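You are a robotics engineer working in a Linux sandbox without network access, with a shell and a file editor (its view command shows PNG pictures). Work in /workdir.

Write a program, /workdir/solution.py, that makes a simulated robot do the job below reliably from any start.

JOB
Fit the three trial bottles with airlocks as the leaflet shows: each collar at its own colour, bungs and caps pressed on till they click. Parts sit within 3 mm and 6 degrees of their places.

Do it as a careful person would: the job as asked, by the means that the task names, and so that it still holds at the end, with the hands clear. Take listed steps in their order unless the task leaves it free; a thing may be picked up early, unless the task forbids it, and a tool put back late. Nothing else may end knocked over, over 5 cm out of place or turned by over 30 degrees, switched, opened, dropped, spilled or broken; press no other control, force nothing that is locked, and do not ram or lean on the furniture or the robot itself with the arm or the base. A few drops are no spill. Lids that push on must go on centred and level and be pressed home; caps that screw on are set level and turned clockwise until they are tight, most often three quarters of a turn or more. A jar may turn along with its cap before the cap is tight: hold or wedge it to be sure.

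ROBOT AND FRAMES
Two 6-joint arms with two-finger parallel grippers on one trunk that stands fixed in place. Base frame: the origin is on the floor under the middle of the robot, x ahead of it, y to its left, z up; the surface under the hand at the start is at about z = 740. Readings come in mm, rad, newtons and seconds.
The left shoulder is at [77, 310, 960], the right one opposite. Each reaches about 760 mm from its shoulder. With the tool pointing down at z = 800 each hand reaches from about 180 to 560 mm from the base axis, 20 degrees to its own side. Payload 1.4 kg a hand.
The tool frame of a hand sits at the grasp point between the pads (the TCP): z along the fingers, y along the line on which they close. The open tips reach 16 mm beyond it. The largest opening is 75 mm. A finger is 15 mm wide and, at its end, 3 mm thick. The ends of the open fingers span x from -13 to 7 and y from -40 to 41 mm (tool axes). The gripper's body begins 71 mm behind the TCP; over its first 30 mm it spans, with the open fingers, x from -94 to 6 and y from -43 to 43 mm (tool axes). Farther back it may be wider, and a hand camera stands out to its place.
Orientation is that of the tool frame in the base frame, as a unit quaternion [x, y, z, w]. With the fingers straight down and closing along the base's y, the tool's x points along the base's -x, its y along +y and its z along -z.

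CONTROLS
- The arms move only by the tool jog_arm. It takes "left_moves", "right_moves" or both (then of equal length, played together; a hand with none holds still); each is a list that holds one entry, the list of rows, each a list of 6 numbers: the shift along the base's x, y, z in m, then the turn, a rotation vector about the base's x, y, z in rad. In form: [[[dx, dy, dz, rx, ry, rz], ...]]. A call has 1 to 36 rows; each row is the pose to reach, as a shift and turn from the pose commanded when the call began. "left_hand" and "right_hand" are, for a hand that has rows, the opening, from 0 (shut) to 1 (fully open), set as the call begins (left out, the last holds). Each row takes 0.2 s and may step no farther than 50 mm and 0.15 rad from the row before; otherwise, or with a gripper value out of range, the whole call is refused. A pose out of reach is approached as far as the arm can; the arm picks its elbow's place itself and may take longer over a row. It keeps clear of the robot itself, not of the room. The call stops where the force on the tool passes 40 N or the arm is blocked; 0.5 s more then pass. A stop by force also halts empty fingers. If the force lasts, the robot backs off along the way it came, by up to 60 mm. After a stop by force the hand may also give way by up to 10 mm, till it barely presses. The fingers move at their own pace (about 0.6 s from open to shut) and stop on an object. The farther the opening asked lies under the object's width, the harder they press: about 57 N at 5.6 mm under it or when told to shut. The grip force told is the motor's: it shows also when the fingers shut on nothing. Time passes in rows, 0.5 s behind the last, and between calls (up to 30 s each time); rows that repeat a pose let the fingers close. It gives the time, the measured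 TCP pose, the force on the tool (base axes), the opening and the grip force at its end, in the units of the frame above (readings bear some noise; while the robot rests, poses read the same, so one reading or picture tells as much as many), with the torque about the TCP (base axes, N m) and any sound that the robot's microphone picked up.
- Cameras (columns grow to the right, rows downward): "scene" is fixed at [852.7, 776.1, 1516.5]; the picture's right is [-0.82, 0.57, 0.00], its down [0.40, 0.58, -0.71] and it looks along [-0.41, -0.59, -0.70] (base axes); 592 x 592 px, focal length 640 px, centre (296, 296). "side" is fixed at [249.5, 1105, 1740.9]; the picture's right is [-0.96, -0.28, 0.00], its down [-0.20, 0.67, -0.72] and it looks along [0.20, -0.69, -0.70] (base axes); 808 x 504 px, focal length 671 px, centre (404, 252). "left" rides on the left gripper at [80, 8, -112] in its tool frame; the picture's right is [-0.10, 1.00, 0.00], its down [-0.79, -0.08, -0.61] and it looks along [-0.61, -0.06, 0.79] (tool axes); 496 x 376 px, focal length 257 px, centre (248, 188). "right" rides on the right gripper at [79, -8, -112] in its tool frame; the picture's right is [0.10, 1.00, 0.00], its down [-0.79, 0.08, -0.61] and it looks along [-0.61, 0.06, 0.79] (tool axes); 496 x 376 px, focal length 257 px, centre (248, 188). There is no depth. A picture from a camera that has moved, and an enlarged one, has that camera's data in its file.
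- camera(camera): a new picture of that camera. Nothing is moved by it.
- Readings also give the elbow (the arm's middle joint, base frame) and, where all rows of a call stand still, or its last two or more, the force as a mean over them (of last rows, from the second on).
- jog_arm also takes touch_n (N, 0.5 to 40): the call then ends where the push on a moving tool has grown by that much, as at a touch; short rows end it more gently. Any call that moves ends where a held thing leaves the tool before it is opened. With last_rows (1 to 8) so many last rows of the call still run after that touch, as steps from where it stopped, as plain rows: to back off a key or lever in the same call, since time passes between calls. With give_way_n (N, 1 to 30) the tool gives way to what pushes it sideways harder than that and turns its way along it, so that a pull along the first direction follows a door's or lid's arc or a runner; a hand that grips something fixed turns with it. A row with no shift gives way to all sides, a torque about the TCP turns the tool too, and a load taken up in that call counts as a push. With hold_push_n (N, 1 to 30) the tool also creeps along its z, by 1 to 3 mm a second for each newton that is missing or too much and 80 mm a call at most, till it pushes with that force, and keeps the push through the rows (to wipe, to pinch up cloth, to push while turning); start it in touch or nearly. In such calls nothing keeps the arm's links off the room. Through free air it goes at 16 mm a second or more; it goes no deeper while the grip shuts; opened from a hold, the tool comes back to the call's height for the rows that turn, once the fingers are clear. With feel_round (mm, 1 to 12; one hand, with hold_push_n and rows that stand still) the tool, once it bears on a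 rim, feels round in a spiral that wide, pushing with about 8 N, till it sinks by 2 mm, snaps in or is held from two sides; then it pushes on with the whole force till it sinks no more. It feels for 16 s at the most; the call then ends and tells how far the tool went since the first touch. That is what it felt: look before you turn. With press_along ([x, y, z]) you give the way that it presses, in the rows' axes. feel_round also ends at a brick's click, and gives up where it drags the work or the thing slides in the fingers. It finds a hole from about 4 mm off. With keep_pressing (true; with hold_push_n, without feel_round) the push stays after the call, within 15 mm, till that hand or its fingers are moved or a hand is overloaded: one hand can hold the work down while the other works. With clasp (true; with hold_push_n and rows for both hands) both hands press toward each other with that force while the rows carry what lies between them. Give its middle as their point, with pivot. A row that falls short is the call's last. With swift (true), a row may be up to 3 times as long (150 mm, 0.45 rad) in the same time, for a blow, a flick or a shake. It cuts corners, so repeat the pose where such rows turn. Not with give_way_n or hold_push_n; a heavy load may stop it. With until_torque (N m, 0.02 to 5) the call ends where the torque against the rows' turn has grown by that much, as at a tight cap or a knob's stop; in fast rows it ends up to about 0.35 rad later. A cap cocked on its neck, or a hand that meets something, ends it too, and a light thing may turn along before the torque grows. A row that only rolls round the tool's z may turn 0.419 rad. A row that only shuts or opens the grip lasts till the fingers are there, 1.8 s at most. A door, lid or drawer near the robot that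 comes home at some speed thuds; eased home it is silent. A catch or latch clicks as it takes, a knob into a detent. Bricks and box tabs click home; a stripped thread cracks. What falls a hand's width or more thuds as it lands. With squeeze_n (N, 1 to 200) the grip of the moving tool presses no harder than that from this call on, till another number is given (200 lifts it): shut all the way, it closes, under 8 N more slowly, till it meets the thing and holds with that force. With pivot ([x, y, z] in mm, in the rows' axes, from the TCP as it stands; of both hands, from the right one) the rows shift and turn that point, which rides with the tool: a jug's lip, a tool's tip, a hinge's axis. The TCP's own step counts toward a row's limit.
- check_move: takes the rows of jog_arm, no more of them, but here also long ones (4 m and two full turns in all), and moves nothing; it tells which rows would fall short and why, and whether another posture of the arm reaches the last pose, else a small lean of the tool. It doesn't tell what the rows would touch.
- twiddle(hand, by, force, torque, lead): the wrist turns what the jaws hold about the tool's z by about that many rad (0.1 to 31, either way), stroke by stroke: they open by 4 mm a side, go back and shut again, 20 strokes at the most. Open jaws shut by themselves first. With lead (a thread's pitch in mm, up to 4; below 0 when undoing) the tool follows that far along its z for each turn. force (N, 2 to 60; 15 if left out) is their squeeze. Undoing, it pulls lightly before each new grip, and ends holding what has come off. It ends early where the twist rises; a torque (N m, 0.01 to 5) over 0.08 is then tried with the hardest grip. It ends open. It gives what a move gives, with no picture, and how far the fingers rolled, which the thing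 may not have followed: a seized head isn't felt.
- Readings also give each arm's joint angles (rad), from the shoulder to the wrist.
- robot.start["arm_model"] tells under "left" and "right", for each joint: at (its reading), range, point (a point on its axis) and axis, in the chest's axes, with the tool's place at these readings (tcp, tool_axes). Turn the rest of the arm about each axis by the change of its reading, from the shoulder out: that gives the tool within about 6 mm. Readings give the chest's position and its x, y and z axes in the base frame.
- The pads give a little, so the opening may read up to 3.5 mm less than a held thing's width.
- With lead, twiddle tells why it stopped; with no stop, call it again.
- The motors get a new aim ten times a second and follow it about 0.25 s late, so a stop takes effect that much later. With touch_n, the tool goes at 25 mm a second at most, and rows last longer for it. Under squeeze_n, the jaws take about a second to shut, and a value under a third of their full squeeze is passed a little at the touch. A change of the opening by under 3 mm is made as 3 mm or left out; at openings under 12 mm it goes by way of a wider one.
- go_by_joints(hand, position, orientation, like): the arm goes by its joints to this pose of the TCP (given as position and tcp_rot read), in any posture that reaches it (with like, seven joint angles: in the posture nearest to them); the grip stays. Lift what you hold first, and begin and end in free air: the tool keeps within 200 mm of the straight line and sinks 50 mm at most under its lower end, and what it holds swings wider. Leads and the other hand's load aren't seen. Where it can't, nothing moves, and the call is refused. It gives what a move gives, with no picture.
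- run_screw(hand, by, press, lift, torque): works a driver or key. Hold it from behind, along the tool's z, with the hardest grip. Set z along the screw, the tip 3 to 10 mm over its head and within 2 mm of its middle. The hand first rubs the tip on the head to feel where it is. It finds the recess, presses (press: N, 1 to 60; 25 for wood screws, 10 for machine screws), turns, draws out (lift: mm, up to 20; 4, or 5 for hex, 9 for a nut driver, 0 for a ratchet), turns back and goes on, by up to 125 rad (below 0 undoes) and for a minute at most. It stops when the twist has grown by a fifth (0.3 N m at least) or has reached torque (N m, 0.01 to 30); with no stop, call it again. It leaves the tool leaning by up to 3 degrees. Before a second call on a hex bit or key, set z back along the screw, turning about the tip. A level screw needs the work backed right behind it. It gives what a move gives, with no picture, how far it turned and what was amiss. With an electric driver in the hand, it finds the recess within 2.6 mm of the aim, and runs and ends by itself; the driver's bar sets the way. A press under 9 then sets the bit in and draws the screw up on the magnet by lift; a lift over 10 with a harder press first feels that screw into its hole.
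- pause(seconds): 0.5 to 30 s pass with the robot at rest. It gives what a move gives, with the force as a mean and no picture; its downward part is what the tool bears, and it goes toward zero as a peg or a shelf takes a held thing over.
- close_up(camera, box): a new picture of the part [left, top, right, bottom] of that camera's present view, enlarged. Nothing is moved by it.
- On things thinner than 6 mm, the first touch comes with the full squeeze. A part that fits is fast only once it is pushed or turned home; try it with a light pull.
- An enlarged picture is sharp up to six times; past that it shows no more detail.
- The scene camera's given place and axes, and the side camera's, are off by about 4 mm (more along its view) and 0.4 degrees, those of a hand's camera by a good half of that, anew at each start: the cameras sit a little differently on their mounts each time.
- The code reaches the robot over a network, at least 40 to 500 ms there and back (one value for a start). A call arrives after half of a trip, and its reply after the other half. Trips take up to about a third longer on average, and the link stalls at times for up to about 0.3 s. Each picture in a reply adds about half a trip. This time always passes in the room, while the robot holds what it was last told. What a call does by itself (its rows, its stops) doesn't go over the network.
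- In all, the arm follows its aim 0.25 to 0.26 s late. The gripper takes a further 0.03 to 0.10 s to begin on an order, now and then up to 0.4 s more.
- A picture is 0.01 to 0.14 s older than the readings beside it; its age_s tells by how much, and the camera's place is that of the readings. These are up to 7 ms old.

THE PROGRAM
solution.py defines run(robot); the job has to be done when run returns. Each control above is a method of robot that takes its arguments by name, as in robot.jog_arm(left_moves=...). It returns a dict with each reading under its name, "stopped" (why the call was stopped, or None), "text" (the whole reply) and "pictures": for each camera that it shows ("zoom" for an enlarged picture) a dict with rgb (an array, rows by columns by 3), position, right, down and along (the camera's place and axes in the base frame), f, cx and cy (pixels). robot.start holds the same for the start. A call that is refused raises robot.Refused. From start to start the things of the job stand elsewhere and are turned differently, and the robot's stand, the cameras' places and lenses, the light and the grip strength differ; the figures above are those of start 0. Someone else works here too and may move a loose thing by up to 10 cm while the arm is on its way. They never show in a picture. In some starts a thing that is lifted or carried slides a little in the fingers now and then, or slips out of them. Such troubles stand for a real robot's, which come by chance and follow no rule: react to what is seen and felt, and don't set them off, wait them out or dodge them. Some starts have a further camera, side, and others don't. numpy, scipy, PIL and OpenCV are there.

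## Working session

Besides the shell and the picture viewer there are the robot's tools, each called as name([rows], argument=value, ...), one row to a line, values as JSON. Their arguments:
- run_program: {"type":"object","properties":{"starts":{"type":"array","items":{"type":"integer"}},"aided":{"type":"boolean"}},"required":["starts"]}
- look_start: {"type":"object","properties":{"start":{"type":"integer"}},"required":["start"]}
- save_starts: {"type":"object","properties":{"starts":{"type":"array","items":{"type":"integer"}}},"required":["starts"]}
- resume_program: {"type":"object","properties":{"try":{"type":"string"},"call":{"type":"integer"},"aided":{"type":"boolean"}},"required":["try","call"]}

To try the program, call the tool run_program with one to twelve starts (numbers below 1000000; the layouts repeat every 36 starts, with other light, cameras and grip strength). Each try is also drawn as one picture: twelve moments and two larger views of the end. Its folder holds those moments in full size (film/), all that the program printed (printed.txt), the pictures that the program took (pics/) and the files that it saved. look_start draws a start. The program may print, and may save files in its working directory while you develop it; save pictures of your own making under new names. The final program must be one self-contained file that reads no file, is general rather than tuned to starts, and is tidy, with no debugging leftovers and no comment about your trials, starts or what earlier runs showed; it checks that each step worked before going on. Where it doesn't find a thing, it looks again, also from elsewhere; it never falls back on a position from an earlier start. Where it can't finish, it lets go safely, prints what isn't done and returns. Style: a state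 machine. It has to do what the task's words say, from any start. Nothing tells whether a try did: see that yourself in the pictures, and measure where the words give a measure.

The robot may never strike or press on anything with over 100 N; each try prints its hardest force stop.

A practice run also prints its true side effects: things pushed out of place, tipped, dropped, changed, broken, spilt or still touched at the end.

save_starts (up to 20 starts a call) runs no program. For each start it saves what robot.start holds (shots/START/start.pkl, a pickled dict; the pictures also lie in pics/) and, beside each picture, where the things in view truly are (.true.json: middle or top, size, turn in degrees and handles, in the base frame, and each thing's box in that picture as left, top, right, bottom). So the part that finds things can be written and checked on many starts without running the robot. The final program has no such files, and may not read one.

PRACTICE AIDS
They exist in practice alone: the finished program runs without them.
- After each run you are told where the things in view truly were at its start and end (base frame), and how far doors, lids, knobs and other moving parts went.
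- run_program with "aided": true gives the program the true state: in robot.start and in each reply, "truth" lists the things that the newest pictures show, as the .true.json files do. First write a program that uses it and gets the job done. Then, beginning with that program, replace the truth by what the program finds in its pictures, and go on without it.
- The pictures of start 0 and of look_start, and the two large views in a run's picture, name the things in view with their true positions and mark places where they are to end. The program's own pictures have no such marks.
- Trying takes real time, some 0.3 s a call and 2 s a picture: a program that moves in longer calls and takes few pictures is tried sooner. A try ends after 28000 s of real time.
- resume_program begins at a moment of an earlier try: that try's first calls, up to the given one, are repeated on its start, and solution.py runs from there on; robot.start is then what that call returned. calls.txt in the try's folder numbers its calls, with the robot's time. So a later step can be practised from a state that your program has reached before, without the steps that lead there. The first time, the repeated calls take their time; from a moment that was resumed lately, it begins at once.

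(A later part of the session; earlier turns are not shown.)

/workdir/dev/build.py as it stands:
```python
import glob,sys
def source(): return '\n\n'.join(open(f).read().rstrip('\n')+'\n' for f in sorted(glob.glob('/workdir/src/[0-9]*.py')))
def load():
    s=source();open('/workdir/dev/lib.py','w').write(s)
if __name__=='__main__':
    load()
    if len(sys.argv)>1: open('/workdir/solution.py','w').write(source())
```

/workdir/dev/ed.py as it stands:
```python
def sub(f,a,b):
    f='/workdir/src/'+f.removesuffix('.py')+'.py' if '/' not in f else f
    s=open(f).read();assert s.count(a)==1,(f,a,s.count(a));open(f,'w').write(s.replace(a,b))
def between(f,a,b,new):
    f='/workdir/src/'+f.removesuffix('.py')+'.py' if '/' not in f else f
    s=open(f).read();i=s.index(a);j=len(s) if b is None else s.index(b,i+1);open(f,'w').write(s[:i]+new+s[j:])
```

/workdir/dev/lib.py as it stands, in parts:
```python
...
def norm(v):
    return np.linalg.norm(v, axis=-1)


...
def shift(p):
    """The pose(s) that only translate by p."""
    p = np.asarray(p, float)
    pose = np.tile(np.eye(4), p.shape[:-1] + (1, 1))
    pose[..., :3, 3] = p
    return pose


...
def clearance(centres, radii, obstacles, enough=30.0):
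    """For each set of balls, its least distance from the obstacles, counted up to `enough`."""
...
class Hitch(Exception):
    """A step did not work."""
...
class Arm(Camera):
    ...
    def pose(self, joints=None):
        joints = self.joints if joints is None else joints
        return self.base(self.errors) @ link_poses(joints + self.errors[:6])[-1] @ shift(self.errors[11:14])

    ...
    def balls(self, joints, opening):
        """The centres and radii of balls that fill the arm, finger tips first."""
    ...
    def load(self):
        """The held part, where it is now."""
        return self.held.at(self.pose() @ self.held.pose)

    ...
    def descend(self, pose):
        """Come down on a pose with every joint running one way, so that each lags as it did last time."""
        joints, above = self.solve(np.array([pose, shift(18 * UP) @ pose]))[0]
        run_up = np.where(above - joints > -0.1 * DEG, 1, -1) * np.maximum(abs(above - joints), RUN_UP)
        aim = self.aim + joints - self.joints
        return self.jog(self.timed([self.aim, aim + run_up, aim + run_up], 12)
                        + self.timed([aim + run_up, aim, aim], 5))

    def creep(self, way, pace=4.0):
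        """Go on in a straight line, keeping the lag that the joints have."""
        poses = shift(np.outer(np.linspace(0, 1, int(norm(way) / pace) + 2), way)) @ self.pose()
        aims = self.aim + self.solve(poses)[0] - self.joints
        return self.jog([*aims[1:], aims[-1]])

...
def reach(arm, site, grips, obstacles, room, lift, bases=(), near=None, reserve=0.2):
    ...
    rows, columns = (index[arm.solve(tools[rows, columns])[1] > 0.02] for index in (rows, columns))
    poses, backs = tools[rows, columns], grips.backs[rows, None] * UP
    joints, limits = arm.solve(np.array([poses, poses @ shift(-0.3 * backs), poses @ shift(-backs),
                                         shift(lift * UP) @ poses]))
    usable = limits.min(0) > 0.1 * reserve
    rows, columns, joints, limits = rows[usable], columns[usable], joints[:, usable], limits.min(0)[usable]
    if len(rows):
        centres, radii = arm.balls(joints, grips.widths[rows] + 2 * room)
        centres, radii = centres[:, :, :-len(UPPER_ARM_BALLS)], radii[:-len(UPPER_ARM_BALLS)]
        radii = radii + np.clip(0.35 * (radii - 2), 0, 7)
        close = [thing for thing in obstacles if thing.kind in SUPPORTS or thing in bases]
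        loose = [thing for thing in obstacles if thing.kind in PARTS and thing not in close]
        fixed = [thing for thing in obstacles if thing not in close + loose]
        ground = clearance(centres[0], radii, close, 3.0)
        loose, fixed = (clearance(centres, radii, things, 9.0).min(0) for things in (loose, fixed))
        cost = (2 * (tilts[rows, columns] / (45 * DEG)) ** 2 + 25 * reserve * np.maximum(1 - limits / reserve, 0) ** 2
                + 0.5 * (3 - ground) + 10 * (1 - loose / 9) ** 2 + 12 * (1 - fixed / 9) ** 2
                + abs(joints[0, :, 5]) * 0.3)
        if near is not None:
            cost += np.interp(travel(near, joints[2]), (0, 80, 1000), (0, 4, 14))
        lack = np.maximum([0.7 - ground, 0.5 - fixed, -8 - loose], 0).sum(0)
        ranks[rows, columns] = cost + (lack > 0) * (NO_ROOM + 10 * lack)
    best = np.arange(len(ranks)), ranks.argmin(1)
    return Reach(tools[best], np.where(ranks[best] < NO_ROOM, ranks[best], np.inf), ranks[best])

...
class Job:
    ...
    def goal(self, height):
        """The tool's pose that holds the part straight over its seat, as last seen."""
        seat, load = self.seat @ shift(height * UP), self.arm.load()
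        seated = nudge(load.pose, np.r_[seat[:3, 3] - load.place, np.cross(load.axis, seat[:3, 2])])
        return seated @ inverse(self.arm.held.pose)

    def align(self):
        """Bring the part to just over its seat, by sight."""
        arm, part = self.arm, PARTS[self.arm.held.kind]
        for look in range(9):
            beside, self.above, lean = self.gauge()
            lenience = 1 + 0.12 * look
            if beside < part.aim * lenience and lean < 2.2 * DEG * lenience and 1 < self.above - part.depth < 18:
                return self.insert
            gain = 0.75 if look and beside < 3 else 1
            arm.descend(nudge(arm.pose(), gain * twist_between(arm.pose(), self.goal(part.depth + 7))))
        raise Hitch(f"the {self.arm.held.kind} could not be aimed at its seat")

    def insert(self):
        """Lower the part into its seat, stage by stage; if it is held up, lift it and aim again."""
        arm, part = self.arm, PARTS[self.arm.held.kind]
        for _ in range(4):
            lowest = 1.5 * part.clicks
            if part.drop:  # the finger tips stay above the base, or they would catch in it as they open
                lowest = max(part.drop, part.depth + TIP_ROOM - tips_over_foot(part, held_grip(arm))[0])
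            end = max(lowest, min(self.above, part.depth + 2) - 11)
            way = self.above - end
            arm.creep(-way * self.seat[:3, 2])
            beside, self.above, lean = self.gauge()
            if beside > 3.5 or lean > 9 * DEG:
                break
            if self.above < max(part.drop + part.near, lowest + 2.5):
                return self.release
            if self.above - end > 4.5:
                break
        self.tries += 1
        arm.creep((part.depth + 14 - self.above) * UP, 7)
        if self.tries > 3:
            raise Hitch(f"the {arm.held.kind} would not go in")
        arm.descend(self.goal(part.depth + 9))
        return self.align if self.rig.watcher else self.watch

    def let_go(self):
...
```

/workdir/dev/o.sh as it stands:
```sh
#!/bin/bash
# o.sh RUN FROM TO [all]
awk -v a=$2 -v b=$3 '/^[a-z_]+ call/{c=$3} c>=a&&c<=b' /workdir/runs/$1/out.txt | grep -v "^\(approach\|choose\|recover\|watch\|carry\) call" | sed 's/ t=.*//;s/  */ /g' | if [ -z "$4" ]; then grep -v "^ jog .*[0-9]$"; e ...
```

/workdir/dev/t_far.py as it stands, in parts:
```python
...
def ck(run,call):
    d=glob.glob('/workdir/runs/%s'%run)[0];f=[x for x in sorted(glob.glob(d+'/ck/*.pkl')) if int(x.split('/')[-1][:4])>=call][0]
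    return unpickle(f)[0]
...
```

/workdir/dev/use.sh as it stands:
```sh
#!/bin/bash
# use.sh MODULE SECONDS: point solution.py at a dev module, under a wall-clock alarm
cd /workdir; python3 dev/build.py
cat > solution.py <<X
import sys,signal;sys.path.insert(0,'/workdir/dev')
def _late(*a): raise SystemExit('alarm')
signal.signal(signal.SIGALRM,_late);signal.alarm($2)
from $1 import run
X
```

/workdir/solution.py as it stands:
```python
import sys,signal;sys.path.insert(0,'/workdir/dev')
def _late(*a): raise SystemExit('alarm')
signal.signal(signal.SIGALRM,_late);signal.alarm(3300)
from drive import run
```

```bash
cd /workdir/dev; ./o.sh 038_start69 372 410 all; echo ...; ./o.sh 038_start69 700 800 all
```

```text
 regard 376 bung d [ 1.3 -0. -0.9 0.2 0.1 0.1]
align call 379
 fit 381 v2 bung m0.74/554 bottle m0.45/823 rel [-4.4 1.1 30.9] 0.7deg base [-1.6 0.1 2.3]
 fit 384 v2 bung m0.75/501 bottle m0.51/792 rel [ 1. -1.1 19.3] 1.1deg base [-1.3 0.3 0.3]
insert call 384
 jog 385 l [209.5 233.6 868.3] lag [ 1.5 -0.2 -1.7] F [-0.9 -0.6 2.6] w 33.2 12.8
 fit 387 v2 bung m0.82/429 bottle m0.49/733 rel [-0.4 -1.2 3.5] 1.0deg base [-0.2 1.1 0.3]
release call 387
press call 389
 jog 390 r [ 198.7 -534.2 1054. ] lag [-6.2 2.3 -0.5] F [ 3. -3.5 3. ] w 75.0 0.1
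 jog 391 l [213.8 228.2 919.4] lag [-2.3 3.9 -7.5] F [ 2.3 -0.6 2.4] w 45.2 0.1 left hand out of reach, approached as far as the arm can: row 14 (row 14: the arm would meet the robot's body;
 jog 392 l [215.1 228. 919.2] lag [-3.7 4.1 -7.3] F [ 2.3 -0.8 1.1] w 45.2 0.1 left hand out of reach, approached as far as the arm can: row 1 (row 1: the arm would meet the robot's body; sh
## Trying again: the left arm was stopped on its way.
press call 393
 jog 394 l [211. 231.7 924.3] lag [ -0. 0.7 -13.7] F [-0.2 1.2 2.3] w 45.2 0.0 left hand out of reach, approached as far as the arm can: row 3 (row 3: the arm would meet the robot's body; sh
 jog 395 l [219.7 226.2 920. ] lag [-10.2 3.1 -9.5] F [-2.5 0.5 -0.1] w 45.2 0.1 left hand out of reach, approached as far as the arm can: row 10 (row 10: the arm would meet the robot's body
## Trying again: the left arm was stopped on its way.
press call 396
 jog 397 l [ 210. 506.1 1035.8] lag [2. 0.8 0.1] F [-1.3 -3.1 -3.9] w 45.2 0.0
 jog 398 r [205.7 230.8 911.7] lag [-0.8 1.4 -0.6] F [ -4.4 -11.9 -2.4] w 75.0 0.0
 jog 399 r [206.8 230.5 910.9] lag [-2.9 0.5 -1.5] F [ -5.1 -13.1 -2.5] w 17.6 0.1
 fit 401 v2 bung m0.69/655 bottle m0.50/1094 rel [-0.6 -0.1 0.9] 0.6deg base [2.2 0.2 0.2]
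 jog 402 r [209.9 228. 887.7] lag [-1. 3.1 2.7] F [ 4.2 10.3 2.5] w 17.6 0.1
 jog 403 r [210. 228.2 886.9] lag [-1.3 3.1 3.6] F [ 4.9 12.5 1. ] w 17.6 0.1
 jog 404 r [210.7 230.5 889.2] lag [-2.3 1. 1.5] F [ 0.7 -2.8 -2.9] w 17.6 0.2
 jog 405 r [208.2 230.8 881.9] lag [-0.1 0.7 -0.2] F [3. 7.7 3.9] w 17.6 0.4
 jog 406 r [209. 229.2 879. ] lag [ -4.6 -14.9 -13.1] F [ 2.3 6.9 10.5] w 17.6 0.0
 jog 407 r [207.6 227.5 876.7] lag [ -6.1 -26.6 -21.5] F [-0.5 -3.6 14. ] w 17.6 0.1
 jog 408 r [208.1 224.8 872.8] lag [ -9.6 -37.4 -27.4] F [ 0.1 -1.4 20.1] w 17.6 0.2 heard: snap
 jog 409 r [208.4 231.8 913.7] lag [-2.3 -3. -2.8] F [ -4.3 -12.5 -2.8] w 17.6 0.0
check call 409
 route body [393.7 -16.1 780.9] t0 left cost 0.9 slant 12 tilt 11 back 72 trim [0. 0. 0.] -> ('body', 'red')
 fit 414 v2 body m0.38/1419 d [ 4.3 4.1 4.8 0.2 -0.6 -0.1]
 route body [393.7 -16.1 780.9] t0 left cost 1.3 slant 11 tilt 11 back 72 trim [-4.3 -4.1 -4.8] -> ('body', 'red')
...
check call 703
 route cap [ 317.1 -179.6 753.3] t26 right cost 3.6 slant 36 tilt 18 back 54 trim [0. 0. 0.] -> ('cap', 'green')
 fit 708 v2 cap m0.75/517 d [-1.6 -3.2 1.9 -0.7 3.5 -7. ]
 route cap [ 317.1 -179.6 753.1] t25 right cost 4.3 slant 36 tilt 18 back 54 trim [ 1.6 3.2 -2.1] -> ('cap', 'green')
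pick call 708
 regard 713 cap d [-0.6 0.4 0.1 0.1 -1. -0. ]
align call 716
 fit 718 v2 cap m0.67/494 body m0.39/1799 rel [-3.1 -1.2 20.5] 0.1deg base [2.5 1.8 0.2]
 fit 721 v2 cap m0.72/495 body m0.42/1726 rel [ 0.4 2.2 18.5] 0.1deg base [ 0.8 -0. -1. ]
 fit 724 v2 cap m0.71/492 body m0.42/1706 rel [-0.1 -0.4 13.5] 0.6deg base [-0.2 0.7 0.6]
insert call 724
 jog 725 r [203.8 225. 917.4] lag [-0.5 1.7 -1.3] F [0.3 2.6 3. ] w 37.2 11.9
 fit 727 v2 cap m0.71/499 body m0.44/1633 rel [0.1 1. 7.2] 0.4deg base [ 0.5 0.5 -1.6]
 jog 728 r [204.2 227.7 929.5] lag [-1.4 -1.2 3.1] F [-0.9 -1. -3.3] w 37.2 11.5
 jog 729 r [202.1 220.3 928.9] lag [-0.3 2. 3.2] F [ 2.8 12.3 1.8] w 37.2 11.5
align call 729
 fit 731 v2 cap m0.68/497 body m0.43/1766 rel [-0.9 -3.3 15.3] 1.5deg base [-0.3 0.4 0.8]
 fit 734 v2 cap m0.66/497 body m0.41/1747 rel [ 0.9 -0.7 15.6] 0.3deg base [0.2 0.2 0.1]
 fit 737 v2 cap m0.71/492 body m0.42/1744 rel [-0. -1.1 14.6] 0.4deg base [-0. 0.4 0.2]
insert call 737
 jog 738 r [202.4 222.9 918.5] lag [-0. 2.7 -1.5] F [-1.7 -6. -0.7] w 37.2 11.0
 fit 740 v2 cap m0.72/496 body m0.43/1647 rel [-0.3 -0.8 7.3] 1.2deg base [-0.9 -0.1 -0.5]
 jog 741 r [203.8 227.8 933.2] lag [-0.7 -1.8 -0.9] F [-2.5 -7.6 -3.5] w 37.2 11.5
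 jog 742 r [203.4 220.5 927.2] lag [-0.5 1.8 0.9] F [0.5 5.7 2.2] w 37.2 11.9
align call 742
 fit 744 v2 cap m0.72/498 body m0.41/1762 rel [-0.7 -3.4 15.1] 1.4deg base [ 0.5 -0.5 0. ]
 fit 747 v2 cap m0.72/494 body m0.43/1664 rel [-0.7 -0.9 11.3] 0.2deg base [0.4 0.3 0.8]
 fit 750 v2 cap m0.72/492 body m0.41/1726 rel [-0.3 -1.4 13.8] 0.6deg base [-0.1 0.4 -0.2]
 fit 753 v2 cap m0.70/495 body m0.43/1719 rel [ 1.3 1.2 16.7] 0.3deg base [ 0.1 0.4 -0.5]
 fit 756 v2 cap m0.66/499 body m0.42/1710 rel [-0.4 0.1 13.8] 0.1deg base [0.2 0.7 0. ]
insert call 756
 jog 757 r [202.8 223.6 917.3] lag [-0.4 1.9 0.8] F [2.1 5.4 1.7] w 37.2 10.9
 fit 759 v2 cap m0.70/498 body m0.42/1629 rel [0.1 0.6 5.6] 0.6deg base [-0.6 -0. -0.4]
 jog 760 r [203.1 223.9 914.6] lag [-0.1 1.7 -0.1] F [0.5 2.7 2.7] w 37.2 11.5
 fit 762 v2 cap m0.70/499 body m0.42/1622 rel [0.2 0.8 2.9] 0.9deg base [-0.5 -0. -0.4]
release call 762
press call 764
 jog 765 r [ 191.2 -536.7 1056.4] lag [-2. 2.6 -1.2] F [ 1. -1.2 0.9] w 46.2 0.1
 jog 766 l [209.1 230.7 957.4] lag [ 1.5 0.8 -1.4] F [ 1.7 -0.5 3.4] w 18.2 0.2
 jog 767 l [209.2 229.7 957.7] lag [-0.6 0.7 -1.8] F [0.4 0.9 0.1] w 18.2 0.0
 fit 769 v2 cap m0.78/577 body m0.49/1566 rel [-0.1 0.2 0.9] 0.7deg base [ 2.5 -0.8 0.6]
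 jog 770 l [212. 230.8 933.6] lag [ 0.7 -0.2 -1.6] F [-0.6 -0.7 2.6] w 18.2 0.1
 jog 771 l [211.4 229.8 927.4] lag [ 1.2 0.2 -3.3] F [ 2.1 -0.6 2. ] w 18.2 0.0
 jog 772 l [211.3 229.9 927.4] lag [-1.3 1.4 -6. ] F [ 3.5 -1. 2.3] w 18.2 0.0 left hand out of reach, approached as far as the arm can: row 1 (row 1: the arm would meet the robot's body; sh
 jog 773 l [213.3 229.1 956.8] lag [-3.7 0.3 1.1] F [-3.4 0.7 -3.5] w 18.2 0.1
## Trying again: the cap did not click.
press call 774
 jog 775 l [206.3 230.5 954. ] lag [ 3. -1.1 1.7] F [ 2.6 -0.8 3.1] w 18.2 0.0
 jog 776 l [206.7 230.2 954.1] lag [ 1.3 -0.1 1.5] F [ 2.1 -0.8 2. ] w 18.2 0.1
 fit 778 v2 cap m0.78/570 body m0.48/1562 rel [-0.2 0.2 0.9] 0.9deg base [ 2.8 -0.2 0.6]
 jog 779 l [210.5 230.2 933.2] lag [ 1.4 -1. -1.4] F [-1.1 -1.7 2.6] w 18.2 0.0
 jog 780 l [210.4 230.2 927.4] lag [ 1.7 -0.6 -4.6] F [-0.8 -0.4 3. ] w 18.2 0.1 left hand out of reach, approached as far as the arm can: row 4 (row 4: the arm would meet the robot's body; 
 jog 781 l [210.5 230.2 927.3] lag [-2.4 1.2 -2.5] F [-0.3 0. 2.3] w 18.2 0.0 left hand out of reach, approached as far as the arm can: row 1 (row 1: the arm would meet the robot's body; sho
 jog 782 l [213.5 231.3 956.7] lag [-3.1 -0.5 1.4] F [-0.3 -2.3 -3.4] w 18.2 0.1
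## Trying again: the cap did not click.
press call 783
 jog 784 l [ 208.9 504.9 1035.8] lag [2.4 2.7 0.5] F [-2. -3.2 -3.3] w 18.2 0.0
 jog 785 r [204. 228.3 955.1] lag [-0.2 5. -0.1] F [ -4.5 -12.1 -4. ] w 46.2 0.1
 jog 786 r [205.5 231.6 954.9] lag [-0.7 3.6 2.9] F [1.8 8.8 2. ] w 18.2 0.1
 fit 788 v2 cap m0.71/542 body m0.40/1630 rel [-0.2 0.6 0.9] 0.9deg base [3.4 1. 0.3]
 jog 789 r [210.4 230.6 936.5] lag [ 1.4 1.6 -0.9] F [1. 3.8 1.3] w 18.2 0.0
 jog 790 r [207. 230.8 929.9] lag [0.7 1.9 0.1] F [2. 5. 2.6] w 18.2 0.1
 jog 791 r [210.5 230.4 933.1] lag [ 0. -2.1 0.1] F [-0.1 0.3 -1. ] w 18.2 0.0
 jog 792 r [208.9 231.9 926.7] lag [-0.2 1.3 -0.2] F [-1.4 -3.5 -0.3] w 18.2 0.0
 jog 793 r [209.4 231.1 923.3] lag [ -5.3 -14.4 -13. ] F [-1.4 -6.2 4. ] w 18.2 0.0
 jog 794 r [207.9 229.2 920. ] lag [ -7.5 -25.4 -20.8] F [-1.6 -6.2 10.9] w 18.2 0.1 heard: snap
 jog 795 r [208.9 230.9 957.7] lag [-1.1 -1.9 -3.2] F [ -4. -12.5 -3.6] w 18.2 0.0
check call 795
finish call 795
END fitted 18 hitches 0 real=1569 cpu=337
```

```bash
cd /workdir; cat src/70_rig.py src/60_planning.py
```

```text
# ---------------------------------------------------------------------------------------------
# The two arms and the scene camera, working together
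# ---------------------------------------------------------------------------------------------

class Rig:
    """Moves the arms about among the things on the bench, and takes pictures of them."""

    def __init__(self, robot, bench):
        self.bench = bench
        self.arms = [Arm(robot, "left"), Arm(robot, "right")]
        self.scene, self.watcher = Camera(robot, "scene"), None

    def other(self, arm):
        return self.arms[arm is self.arms[0]]

    def space(self, arm):
        return Space(arm, self.bench.obstacles() + [self.other(arm).bulk()])

    def move(self, arm, joints):
        """Take an arm to these joint angles by a free way."""
        for _ in range(2):
            space = self.space(arm)
            way = space.path(arm.joints, joints, 20) or space.path(arm.joints, joints, 9)
            if way is None:
                raise Hitch(f"the {arm.name} arm has no free way")
            if arm.go(way):
                return
        raise Hitch(f"the {arm.name} arm was stopped on its way")

    def bring(self, arm, pose):
        """Take an arm's tool to a pose by a free way, with the other arm parked."""
        self.park(self.other(arm))
        self.move(arm, arm.solve(pose)[0])

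    def withdraw(self, arm):
        """Draw a hand away from whatever it is near, by the straight way that gains most room."""
        space, pose = self.space(arm), arm.pose()
        if space.gaps(arm.joints[None])[0] < 15 or arm.adrift:
            back = -pose[:3, 2]
            ways = np.array([shift(np.outer((10, 25, 40), way)) @ pose for way in (back, UP, unit(back + UP))])
            joints, room = arm.solve(ways)
            merits = [space.gaps(way).sum() for way in joints] - 1000 * (room.min(1) < 0)
            arm.glide(ways[merits.argmax(), -1], 8)

    def lower(self, arm):
        """Lower a hand till it, or what it holds, is about to touch something."""
        poses = shift(-np.arange(0, 450, 3)[:, None] * UP) @ arm.pose()
        free = np.cumprod(self.space(arm).gaps(arm.solve(poses)[0]) > 1)
        arm.glide(poses[max(free.sum() - 1, 0)], 8)

    def park(self, arm):
        home = np.array([arm.side * 1.0, -0.2, 1.75, 1.2, 0, 0])
        self.watcher = None
        if travel(arm.joints, home) > 30:
            self.move(arm, home)

    def screens(self, camera):
        """The parts of the robot that may stand before a camera."""
        return (self.bench.trunk + [arm.bulk() for arm in self.arms if arm is not camera]
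                + [finger for arm in self.arms for finger in arm.fingers()])

    def shoot(self, camera, points=None, border=0.0):
        """A view of these points (or the whole picture); None if they are out of its sight."""
        window = None if points is None else camera.window(points, border)
        if window is None and points is not None:
            return None
        view = camera.take(window)
        view.doubt, view.screens = 4.0 if camera is self.scene else 4.5, self.screens(camera)
        return view

    def views(self, arm, points, border):
        """A hand's view of these points, which sets the frame, and those of other cameras that see them."""
        own = self.shoot(arm, points, border)
        if own is None:
            raise Hitch(f"the work is out of the {arm.name} hand's sight")
        own.doubt = 0.05
        cameras = [camera for camera in (self.watcher,) if camera not in (None, arm)]
        if self.scene.present().shows(points, self.screens(self.scene)).mean() > (0.6 if cameras else 0.2):
            cameras.append(self.scene)
        others = [self.shoot(camera, points, border + 6) for camera in cameras]
        return [own] + [view for view in others if view is not None]

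    def watch(self, arm, points):
        """Bring the other hand to where it sees these points across this hand's line of sight."""
        watcher, sight = self.other(arm), unit(points.mean(0) - arm.present().eye)
        backed = arm.bulk(arm.solve(arm.pose() @ shift(-50 * UP))[0])
        space = Space(watcher, self.bench.obstacles() + [arm.bulk(), backed])
        joints, shown, _ = space.viewpoints(points, (190, 240, 300, 380), np.array([35, 50, 62, 74, 84]) * DEG, 42)
        rays = points.mean(0) - (watcher.pose(joints) @ watcher.mount)[:, :3, 3]
        lever = np.cross(unit(rays), sight)[:, 2] if abs(sight[2]) < 0.8 else norm(np.cross(unit(rays), sight))
        merits = 2 * shown + 1.5 * abs(lever) - norm(rays) / 600 - travel(watcher.joints, joints) / 4000
        merits += space.gaps(joints, 45.0) / 60
        for best in np.argsort(-merits)[:3]:
            way = self.space(watcher).path(watcher.joints, joints[best], 25)
            if shown[best] > 0.5 and way is not None and watcher.go(way):
                self.watcher = watcher
                return

    def sight_stand(self, camera, lean):
        """Fit the stand in a new picture, sought afresh if the camera may lean; or (None, None)."""
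        stand = self.bench.stand
        view = self.shoot(camera, stand.corners, 15 + 450 * lean)
        if view is None:
            return None, None
        view.doubt = 0.01
        return view, find_stand(view, None if lean else stand, lean)

    def pin_stand(self):
        """Find the stand, in the scene picture or else from a hand, and pin the world to it."""
        tries = [(self.scene, None)] + [(arm, x) for x in (380, 520) for arm in self.arms]
        for camera, x in tries:
            if x is not None:
                self.face(camera, grid((x - 100, x + 100), (50, 300), [TABLE_TOP]))
            view = self.shoot(camera)
            seen = find_stand(view, None, 0 if x is None else 6 * DEG)
            if seen is not None:
                self.bench.stand = on_table(seen.thing, view)
                return
            if x is not None:
                self.park(camera)
        raise Hitch("the stand was not found")

    def calibrate_scene(self):
        view, seen = self.sight_stand(self.scene, 0.0)
        if seen is not None:
            self.scene.learn(view, seen, self.bench.stand)

    def calibrate(self, arm):
        """Learn an arm's errors by looking at the stand from postures far apart."""
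        joints, shown, _ = self.space(arm).viewpoints(
            self.bench.stand.corners * [1, 1, 0] + (TABLE_TOP + 32) * UP,
            (250, 330, 410, 500), np.array([10, 25, 40, 52, 62]) * DEG)
        usable, merit = shown >= min(0.5, shown.max()), 8 * shown - travel(arm.joints, joints) / 300
        nearest = np.full(len(joints), np.inf)
        for _ in range(11):
            chosen = joints[merit.argmax()]
            nearest = np.minimum(nearest, norm((joints - chosen) * [1, 1, 1, 1, 1.3, 0.6]))
            merit = nearest * (usable + 0.01)
            try:
                self.move(arm, chosen)
            except Hitch:
                continue
            if arm.mount is arm.told_mount and not arm.check_mount():
                continue
            known = len(arm.sightings)
            view, seen = self.sight_stand(arm, (6 if known == 0 else 3 if known < 3 else 0) * DEG)
            if seen is not None:
                arm.learn(view, seen, self.bench.stand)
            if len(arm.sightings) >= 7:
                break
        if len(arm.sightings) < 3:
            raise Hitch(f"the {arm.name} hand could not see the stand")

    def face(self, arm, points, distances=(340, 400, 460, 540), anew=False):
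        """Bring a hand's camera to where it shows these points best: from above, or anew from any side."""
        joints, shown, slant = self.space(arm).viewpoints(points, distances, np.array([5, 15, 25, 35, 45]) * DEG)
        if not len(joints):
            raise Hitch(f"the {arm.name} hand has no place to look from")
        sides = unit((arm.pose(joints) @ arm.mount)[:, :3, 3] - points.mean(0))
        liked = 0.6 * anew * turn(UP, RANDOM.uniform(0, 2 * np.pi))[:3, 0]
        self.move(arm, joints[np.argmax(shown - 0.35 * slant + sides @ liked - travel(arm.joints, joints) / 8000)])

    def sweep(self, arm, anew):
        """Pictures of an arm's side of the table, strip by strip."""
        middle, views = (470 if arm.side > 0 else -110) - anew * arm.side * RANDOM.uniform(0, 110), []
        for x in (290, 470, 650):
            tiles = [grid((x - 90, x + 90), (y - 95, y + 95), [TABLE_TOP + 45])
                     for y in middle + np.array([-190, 0, 190])]
            try:
                self.face(arm, np.vstack(tiles), anew=anew)
            except Hitch:
                continue
            views += [self.shoot(arm, tile, 20) for tile in tiles] + [self.shoot(arm)]
        self.park(arm)
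        return [view for view in views if view is not None]

    def overview(self):
        """Pictures of the table from the scene camera."""
        views = [self.shoot(self.scene, grid((x - 140, x + 140), (y - 180, y + 180), [TABLE_TOP + 20]))
                 for x in (330, 600) for y in (-160, 190, 540)] + [self.shoot(self.scene)]
        return [view for view in views if view is not None]
# ---------------------------------------------------------------------------------------------
# Planning: viewpoints, paths, grasps and routes
# ---------------------------------------------------------------------------------------------

JOINT_LEVERS = np.array([450, 420, 330, 230, 170, 110])
SIGHT = turn(EY, -14 * DEG)
RANDOM = np.random.default_rng(0)


def travel(start, end):
    """A measure in mm of how far the arm moves between two sets of joint angles."""
    return norm((end - start) * JOINT_LEVERS)


class Space:
    """The free space of an arm among obstacles, with its fingers as they are and what it holds."""

    def __init__(self, arm, obstacles):
        self.arm, self.obstacles, held = arm, obstacles, arm.held
        self.load = np.zeros((0, 3)) if held is None else apply(held.pose, held.shape.surface(9))

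    def gaps(self, joints, enough=30.0):
        centres, radii = self.arm.balls(joints, self.arm.width)
        moving, hand = len(radii) - len(UPPER_ARM_BALLS), slice(2 * len(FINGER_BALLS) - 4, -13)
        own = norm(centres[:, hand, None] - centres[:, None, moving:]) - radii[hand, None] - radii[moving:]
        centres = np.concatenate([centres[:, :moving], apply(self.arm.pose(joints), self.load)], -2)
        radii = np.r_[radii[:moving], np.ones(len(self.load))]
        return np.minimum(clearance(centres, radii, self.obstacles, enough), own.min((1, 2)) + 5)

    def free(self, start, end, margin):
        """Whether the straight way keeps the margin, or near a tighter end about as much as it."""
        length = travel(start, end)
        far = np.linspace(0, length, int(length / 14) + 3)
        gaps = self.gaps(start + far[:, None] / max(length, 1e-6) * (end - start))
        needed = np.minimum(gaps[0] + 0.15 * far, gaps[-1] + 0.15 * (length - far)) - 1
        return (gaps >= np.minimum(needed, margin)).all()

    def detours(self, ends, count):
        """Clear waypoints: above and behind the ends, and at random round about them."""
        poses = self.arm.pose(ends)
        raised = [shift(up * UP) @ poses @ shift(-back * UP)
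                  for up, back in ((50, 0), (110, 0), (180, 0), (0, 60), (60, 60), (130, 80))]
        joints, room = self.arm.solve(np.concatenate(raised))
        mixed = ends[0] + RANDOM.uniform(-0.1, 1.1, (count, 6)) * (ends[1] - ends[0])
        mixed += RANDOM.normal([0, -0.35, 0, 0.2, 0, 0], [0.25, 0.25, 0.35, 0.35, 0.25, 0.3], (count, 6))
        joints = np.vstack([joints[room > 0], mixed[self.arm.solve(self.arm.pose(mixed))[1] > 0.03]])
        return joints[self.gaps(joints) > 22]

    def path(self, start, end, margin):
        """The corners of a short free way, or None."""
        if self.free(start, end, margin):
            return [end]
        for count in (30, 120):
            nodes = np.vstack([start, end, self.detours(np.array([start, end]), count)])
            lengths, checked = travel(nodes[:, None], nodes) + 60, set()
            for _ in range(150):
                total, before = dijkstra(lengths, indices=1, return_predecessors=True)
                if not np.isfinite(total[0]):
                    break
                way = [0]
                while way[-1] != 1:
                    way.append(before[way[-1]])
                for a, b in zip(way, way[1:]):
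                    if (a, b) not in checked and not self.free(nodes[a], nodes[b], margin):
                        lengths[a, b] = lengths[b, a] = np.inf
                        break
                    checked.add((a, b))
                else:
                    return list(nodes[way[1:]])
        return None

    def viewpoints(self, points, distances, slants, past=12.0):
        """Clear postures that have these points before the camera: joints, share shown, slant.

        What stands within `past` of a point isn't counted as hiding it.
        """
        headings, rolls = np.arange(16) * np.pi / 8, np.arange(12) * np.pi / 6
        distance, slant, heading, roll = np.reshape(np.meshgrid(distances, slants, headings, rolls), (4, -1))
        sights = (leaning(points.mean(0), heading, np.pi - slant) @ turn(UP, roll)
                  @ shift(-distance[:, None] * UP))
        joints, room = self.arm.solve(sights @ inverse(shift(self.arm.mount[:3, 3]) @ SIGHT))
        usable = np.flatnonzero(room > 0.05)
        usable = usable[self.gaps(joints[usable]) > 22]
        cameras = self.arm.pose(joints[usable]) @ self.arm.mount
        local = apply(inverse(cameras), points)
        across, down = np.moveaxis(local[..., :2] / local[..., 2:], -1, 0)
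        shown = (abs(across) < 0.93) & (abs(down) < 0.7) & (local[..., 2] > 0)
        shown &= (down < -0.15) | (abs(across) > 0.5 + 0.6 * down)
        rays = cameras[:, None, :3, 3] - points
        rays = points + past * unit(rays) + np.linspace(0, 0.6, 16)[:, None, None, None] * rays
        solid = [thing for thing in self.obstacles if thing.kind not in ("unknown", "table")]
        shown &= (clearance(rays[..., None, :], 0, solid, 1.0) > 0).all(0)
        return joints[usable], shown.mean(1), slant[usable]
```

```bash
cd /workdir/dev; grep -h "meet the robot" ../runs/03[5-8]*/out.txt | sed 's/.*out of reach//' | cut -c1-330 | sort | uniq -c | sort -rn | head -8; grep -c "meet the robot" ../runs/03[3-8]*/out.txt | grep -v ":0"; cat > t_x.py <<'E'
import glob,sys
from t_far import *
names=['finger']*(2*len(FINGER_BALLS))+['hand%d'%i for i in range(len(HAND_BALLS))]+['cam']+['wrist%d'%i for i in range(4)]+['fore%d'%i for i in range(5)]+['up%d'%i for i in range(4)]
allrows=[]
for d in sorted(glob.glob('/workdir/runs/03[3-8]*')):
    if not os.path.exists(d+'/jogs.pkl'): continue
    bad={int(l.split()[1]) for l in open(d+'/out.txt') if 'meet the robot' in l}
    if not bad and d[-11:-8] not in('037','038'): continue
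    try: job=ck(d.split('/')[-1],100)
    except Exception as e: continue
    for n,st,fn,an,q0,a0,path,q1 in pickle.load(open(d+'/jogs.pkl','rb')):
        a=job.rig.arms[an=='right'];e=a.errors;a.errors=0*e;a.trim=np.zeros(3)
        c,r=a.balls(np.array([path[-1],q1]),20);a.errors=e
        k=len(r)-13
        own=norm(c[0,:k+4,None]-c[0,None,-4:])-r[:k+4,None]-r[-4:]
        i,j=np.unravel_index(own.argmin(),own.shape)
        g=np.array([[clearance(c[0,m:m+1],r[m:m+1],[t],200.) for t in TRUNK] for m in range(len(r)-4)]) if n in bad else None
        if n in bad:
            m,t=np.unravel_index(g.argmin(),g.shape)
            print(d[-11:],n,st,an,np.round(path[-1],2).tolist(),'own %.0f'%own.min(),names[i],j,'trunk %.0f'%g.min(),names[m],t,c[0,m])
        else: allrows.append((own.min(),clearance(c[0,:-4],r[:-4],TRUNK,200.),d[-11:],n))
print(sorted(allrows)[:12]);print(sorted(allrows,key=lambda r:r[1])[:12])
E
python3 t_x.py
```

```text
      2 , approached as far as the arm can: row 1 (row 1: the arm would meet the robot's body; short by 4.0 mm and 0.017 rad)
      1 , approached as far as the arm can: row 4 (row 4: the arm would meet the robot's body; short by 3.0 mm and 0.0 rad)
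      1 , approached as far as the arm can: row 3 (row 3: the arm would meet the robot's body; short by 11.0 mm and 0.0 rad)
      1 , approached as far as the arm can: row 14 (row 14: the arm would meet the robot's body; short by 9.0 mm and 0.017 rad)
      1 , approached as far as the arm can: row 10 (row 10: the arm would meet the robot's body; short by 16.0 mm and 0.07 rad)
      1 , approached as far as the arm can: row 1 (row 1: the arm would meet the robot's body; short by 9.0 mm and 0.035 rad)
../runs/038_start69/out.txt:7
038_start69 391 press left [-0.47, -0.51, 2.43, 0.94, -0.07, -0.17] own -9 cam 0 trunk 33 finger 0 [208.5 217.2 904.9]
038_start69 392 press left [-0.47, -0.51, 2.43, 0.94, -0.07, -0.17] own -9 cam 0 trunk 33 finger 0 [208.5 217.2 904.9]
038_start69 394 press left [-0.47, -0.49, 2.44, 0.92, -0.07, -0.18] own -11 cam 0 trunk 32 finger 0 [209.4 216.4 900.4]
038_start69 395 press left [-0.47, -0.49, 2.44, 0.92, -0.05, -0.17] own -10 cam 0 trunk 30 finger 0 [207.6 213.1 900.5]
038_start69 772 press left [-0.48, -0.49, 2.39, 0.97, -0.02, 0.05] own -5 cam 1 trunk 40 finger 0 [205.7 216.3 911.1]
038_start69 780 press left [-0.48, -0.49, 2.39, 0.96, -0.0, 0.07] own -2 cam 1 trunk 41 finger 0 [207.6 214.5 912.6]
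038_start69 781 press left [-0.48, -0.49, 2.38, 0.99, -0.01, 0.05] own -5 cam 1 trunk 43 finger 2 [190.6 208.8 982.9]
[(np.float64(-9.078654468994017), np.float64(-35.9437584371355), '038_start70', 140), (np.float64(-8.631037106320704), np.float64(-35.750932864427085), '038_start70', 144), (np.float64(-7.325068885679315), np.float64(-57.665415478048146), '038_start70', 136), (np.float64(-2.7460243664972808), np.float64(42.4693203629306), '038_start69', 771), (np.float64(-0.8196562263388643), np.float64(46.03186067272702), '038_start69', 770), (np.float64(-0.687406600083122), np.float64(45.37907971604116), '038_start69', 779), (np.float64(2.9293018372366078), np.float64(49.56901887699587), '038_start69', 776), (np.float64(3.971342728068578), np.float64(49.6854156743708), '038_start69', 775), (np.float64(4.371878196938624), np.float64(49.72256570240097), '038_start69', 767), (np.float64(5.032957685389093), np.float64(49.70533343407658), '038_start69', 766), (np.float64(6.497669864916702), np.float64(51.73571503918561), '038_start69', 773), (np.float64(7.094687812076813), np.float64(51.891168115706705), '038_start69', 782)]
[(np.float64(-7.325068885679315), np.float64(-57.665415478048146), '038_start70', 136), (np.float64(-9.078654468994017), np.float64(-35.9437584371355), '038_start70', 140), (np.float64(-8.631037106320704), np.float64(-35.750932864427085), '038_start70', 144), (np.float64(205.54794279823034), np.float64(-1.488799371470293), '037_start42', 756), (np.float64(205.71772311592935), np.float64(-0.45939001689293946), '037_start42', 753), (np.float64(199.66109319036207), np.float64(2.871962144453761), '037_start42', 714), (np.float64(90.66294971611566), np.float64(3.804614628488764), '038_start65', 423), (np.float64(40.4349534691779), np.float64(4.113142077565186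), '038_start69', 198), (np.float64(40.27629096166504), np.float64(4.528733807500942), '038_start69', 200), (np.float64(39.1454089875417), np.float64(4.561864911245067), '038_start69', 202), (np.float64(38.12327691007401), np.float64(4.611409734059464), '038_start69', 204), (np.float64(38.62429822913394), np.float64(4.679850923771227), '038_start69', 206)]
```

```bash
cd /workdir/dev; cat > e.py <<'E'
from ed import *
sub('60_planning','''class Space:
''','''def own_gap(centres, radii):
    """The room between a hand and its own upper arm, given the arm's balls."""
    upper = -len(UPPER_ARM_BALLS)
    hand = slice(2 * len(FINGER_BALLS), upper - len(FOREARM_BALLS) - len(WRIST_BALLS))
    apart = norm(centres[..., hand, None, :] - centres[..., None, upper:, :])
    return (apart - radii[hand, None] - radii[upper:]).min((-2, -1))


class Space:
''')
sub('60_planning','''        moving, hand = len(radii) - len(UPPER_ARM_BALLS), slice(2 * len(FINGER_BALLS) - 4, -13)
        own = norm(centres[:, hand, None] - centres[:, None, moving:]) - radii[hand, None] - radii[moving:]
''','''        moving, own = -len(UPPER_ARM_BALLS), own_gap(centres, radii)
''')
sub('60_planning','''own.min((1, 2)) + 5)''','''own + 5)''')
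sub('65_grasping','''        centres, radii = centres[:, :, :-len(UPPER_ARM_BALLS)], radii[:-len(UPPER_ARM_BALLS)]
''','''        own = own_gap(centres, radii).min(0)
        centres, radii = centres[:, :, :-len(UPPER_ARM_BALLS)], radii[:-len(UPPER_ARM_BALLS)]
''')
sub('65_grasping','''        loose, fixed = (clearance(centres, radii, things, 9.0).min(0) for things in (loose, fixed))
''','''        loose, fixed = (clearance(centres, radii, things, 9.0).min(0) for things in (loose, fixed))
        fixed = np.minimum(fixed, 0.5 * own - 2)
''')
sub('80_job','''            lenience = 1 + 0.12 * look
''','''            if lean > 12 * DEG:
                self.try_again("keeps turning in the fingers")
                return self.carry
            lenience = 1 + 0.12 * look
''')
sub('80_job','''        self.tries += 1
        arm.creep((part.depth + 14 - self.above) * UP, 7)
        if self.tries > 3:
            raise Hitch(f"the {arm.held.kind} would not go in")
        arm.descend(self.goal(part.depth + 9))
        return self.align if self.rig.watcher else self.watch
''','''        self.try_again("would not go in")
        arm.descend(shift(-5 * UP) @ arm.pose())
        return self.align if self.rig.watcher else self.watch

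    def try_again(self, trouble):
        """Lift the held part clear of its seat for another try, if there is one left."""
        self.arm.creep(max(PARTS[self.arm.held.kind].depth + 14 - self.above, 5) * UP, 7)
        self.tries += 1
        if self.tries > 3:
            raise Hitch(f"the {self.arm.held.kind} {trouble}")
''')
E
python3 e.py; ./use.sh drive 3300; cat ../tmp/cfg.json; cat s.py
```

```text
{"verbose":["insert","press"]}
"""Short summary of runs: s.py NNN"""
import sys,glob,re
for d in sorted(glob.glob('/workdir/runs/%s*'%sys.argv[1])):
    try: L=open(d+'/out.txt').read().split('\n')
    except OSError: continue
    print('==',d.split('/')[-1]);line=[];looks=0;last=None;st=None
    for l in L:
        m=re.match(r'(\w+) call (\d+)',l)
        if m:
            st=m[1];call=m[2]
            if st=='pick': line.append('%s%s:%s'%(last[0],call,last[1]));looks=0
            if st in('release',): line[-1]+='/%d'%looks
            if st in('survey','search','put_down','set_aside'): line.append('<%s>'%st)
        m=re.match(r'\s+route (?:\w+ )?(\w+) \[.*\] t(\d+) (\w)\w+ cost (\S+) slant (\d+)',l)
        if m: last=(m[1][:3],'%s%s%s'%(m[3],m[5],'t'+m[2] if int(m[2])>8 else ''))
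        if l.startswith('    fit') and st in('align','insert'): looks+=1
        if l.startswith('##'): line.append('\n   !!%s %s %s\n'%(call,st,l[3:].replace('Trying again: ','')))
        if l.startswith('END'): line.append('\n'+l)
    print(' '.join(line))
```

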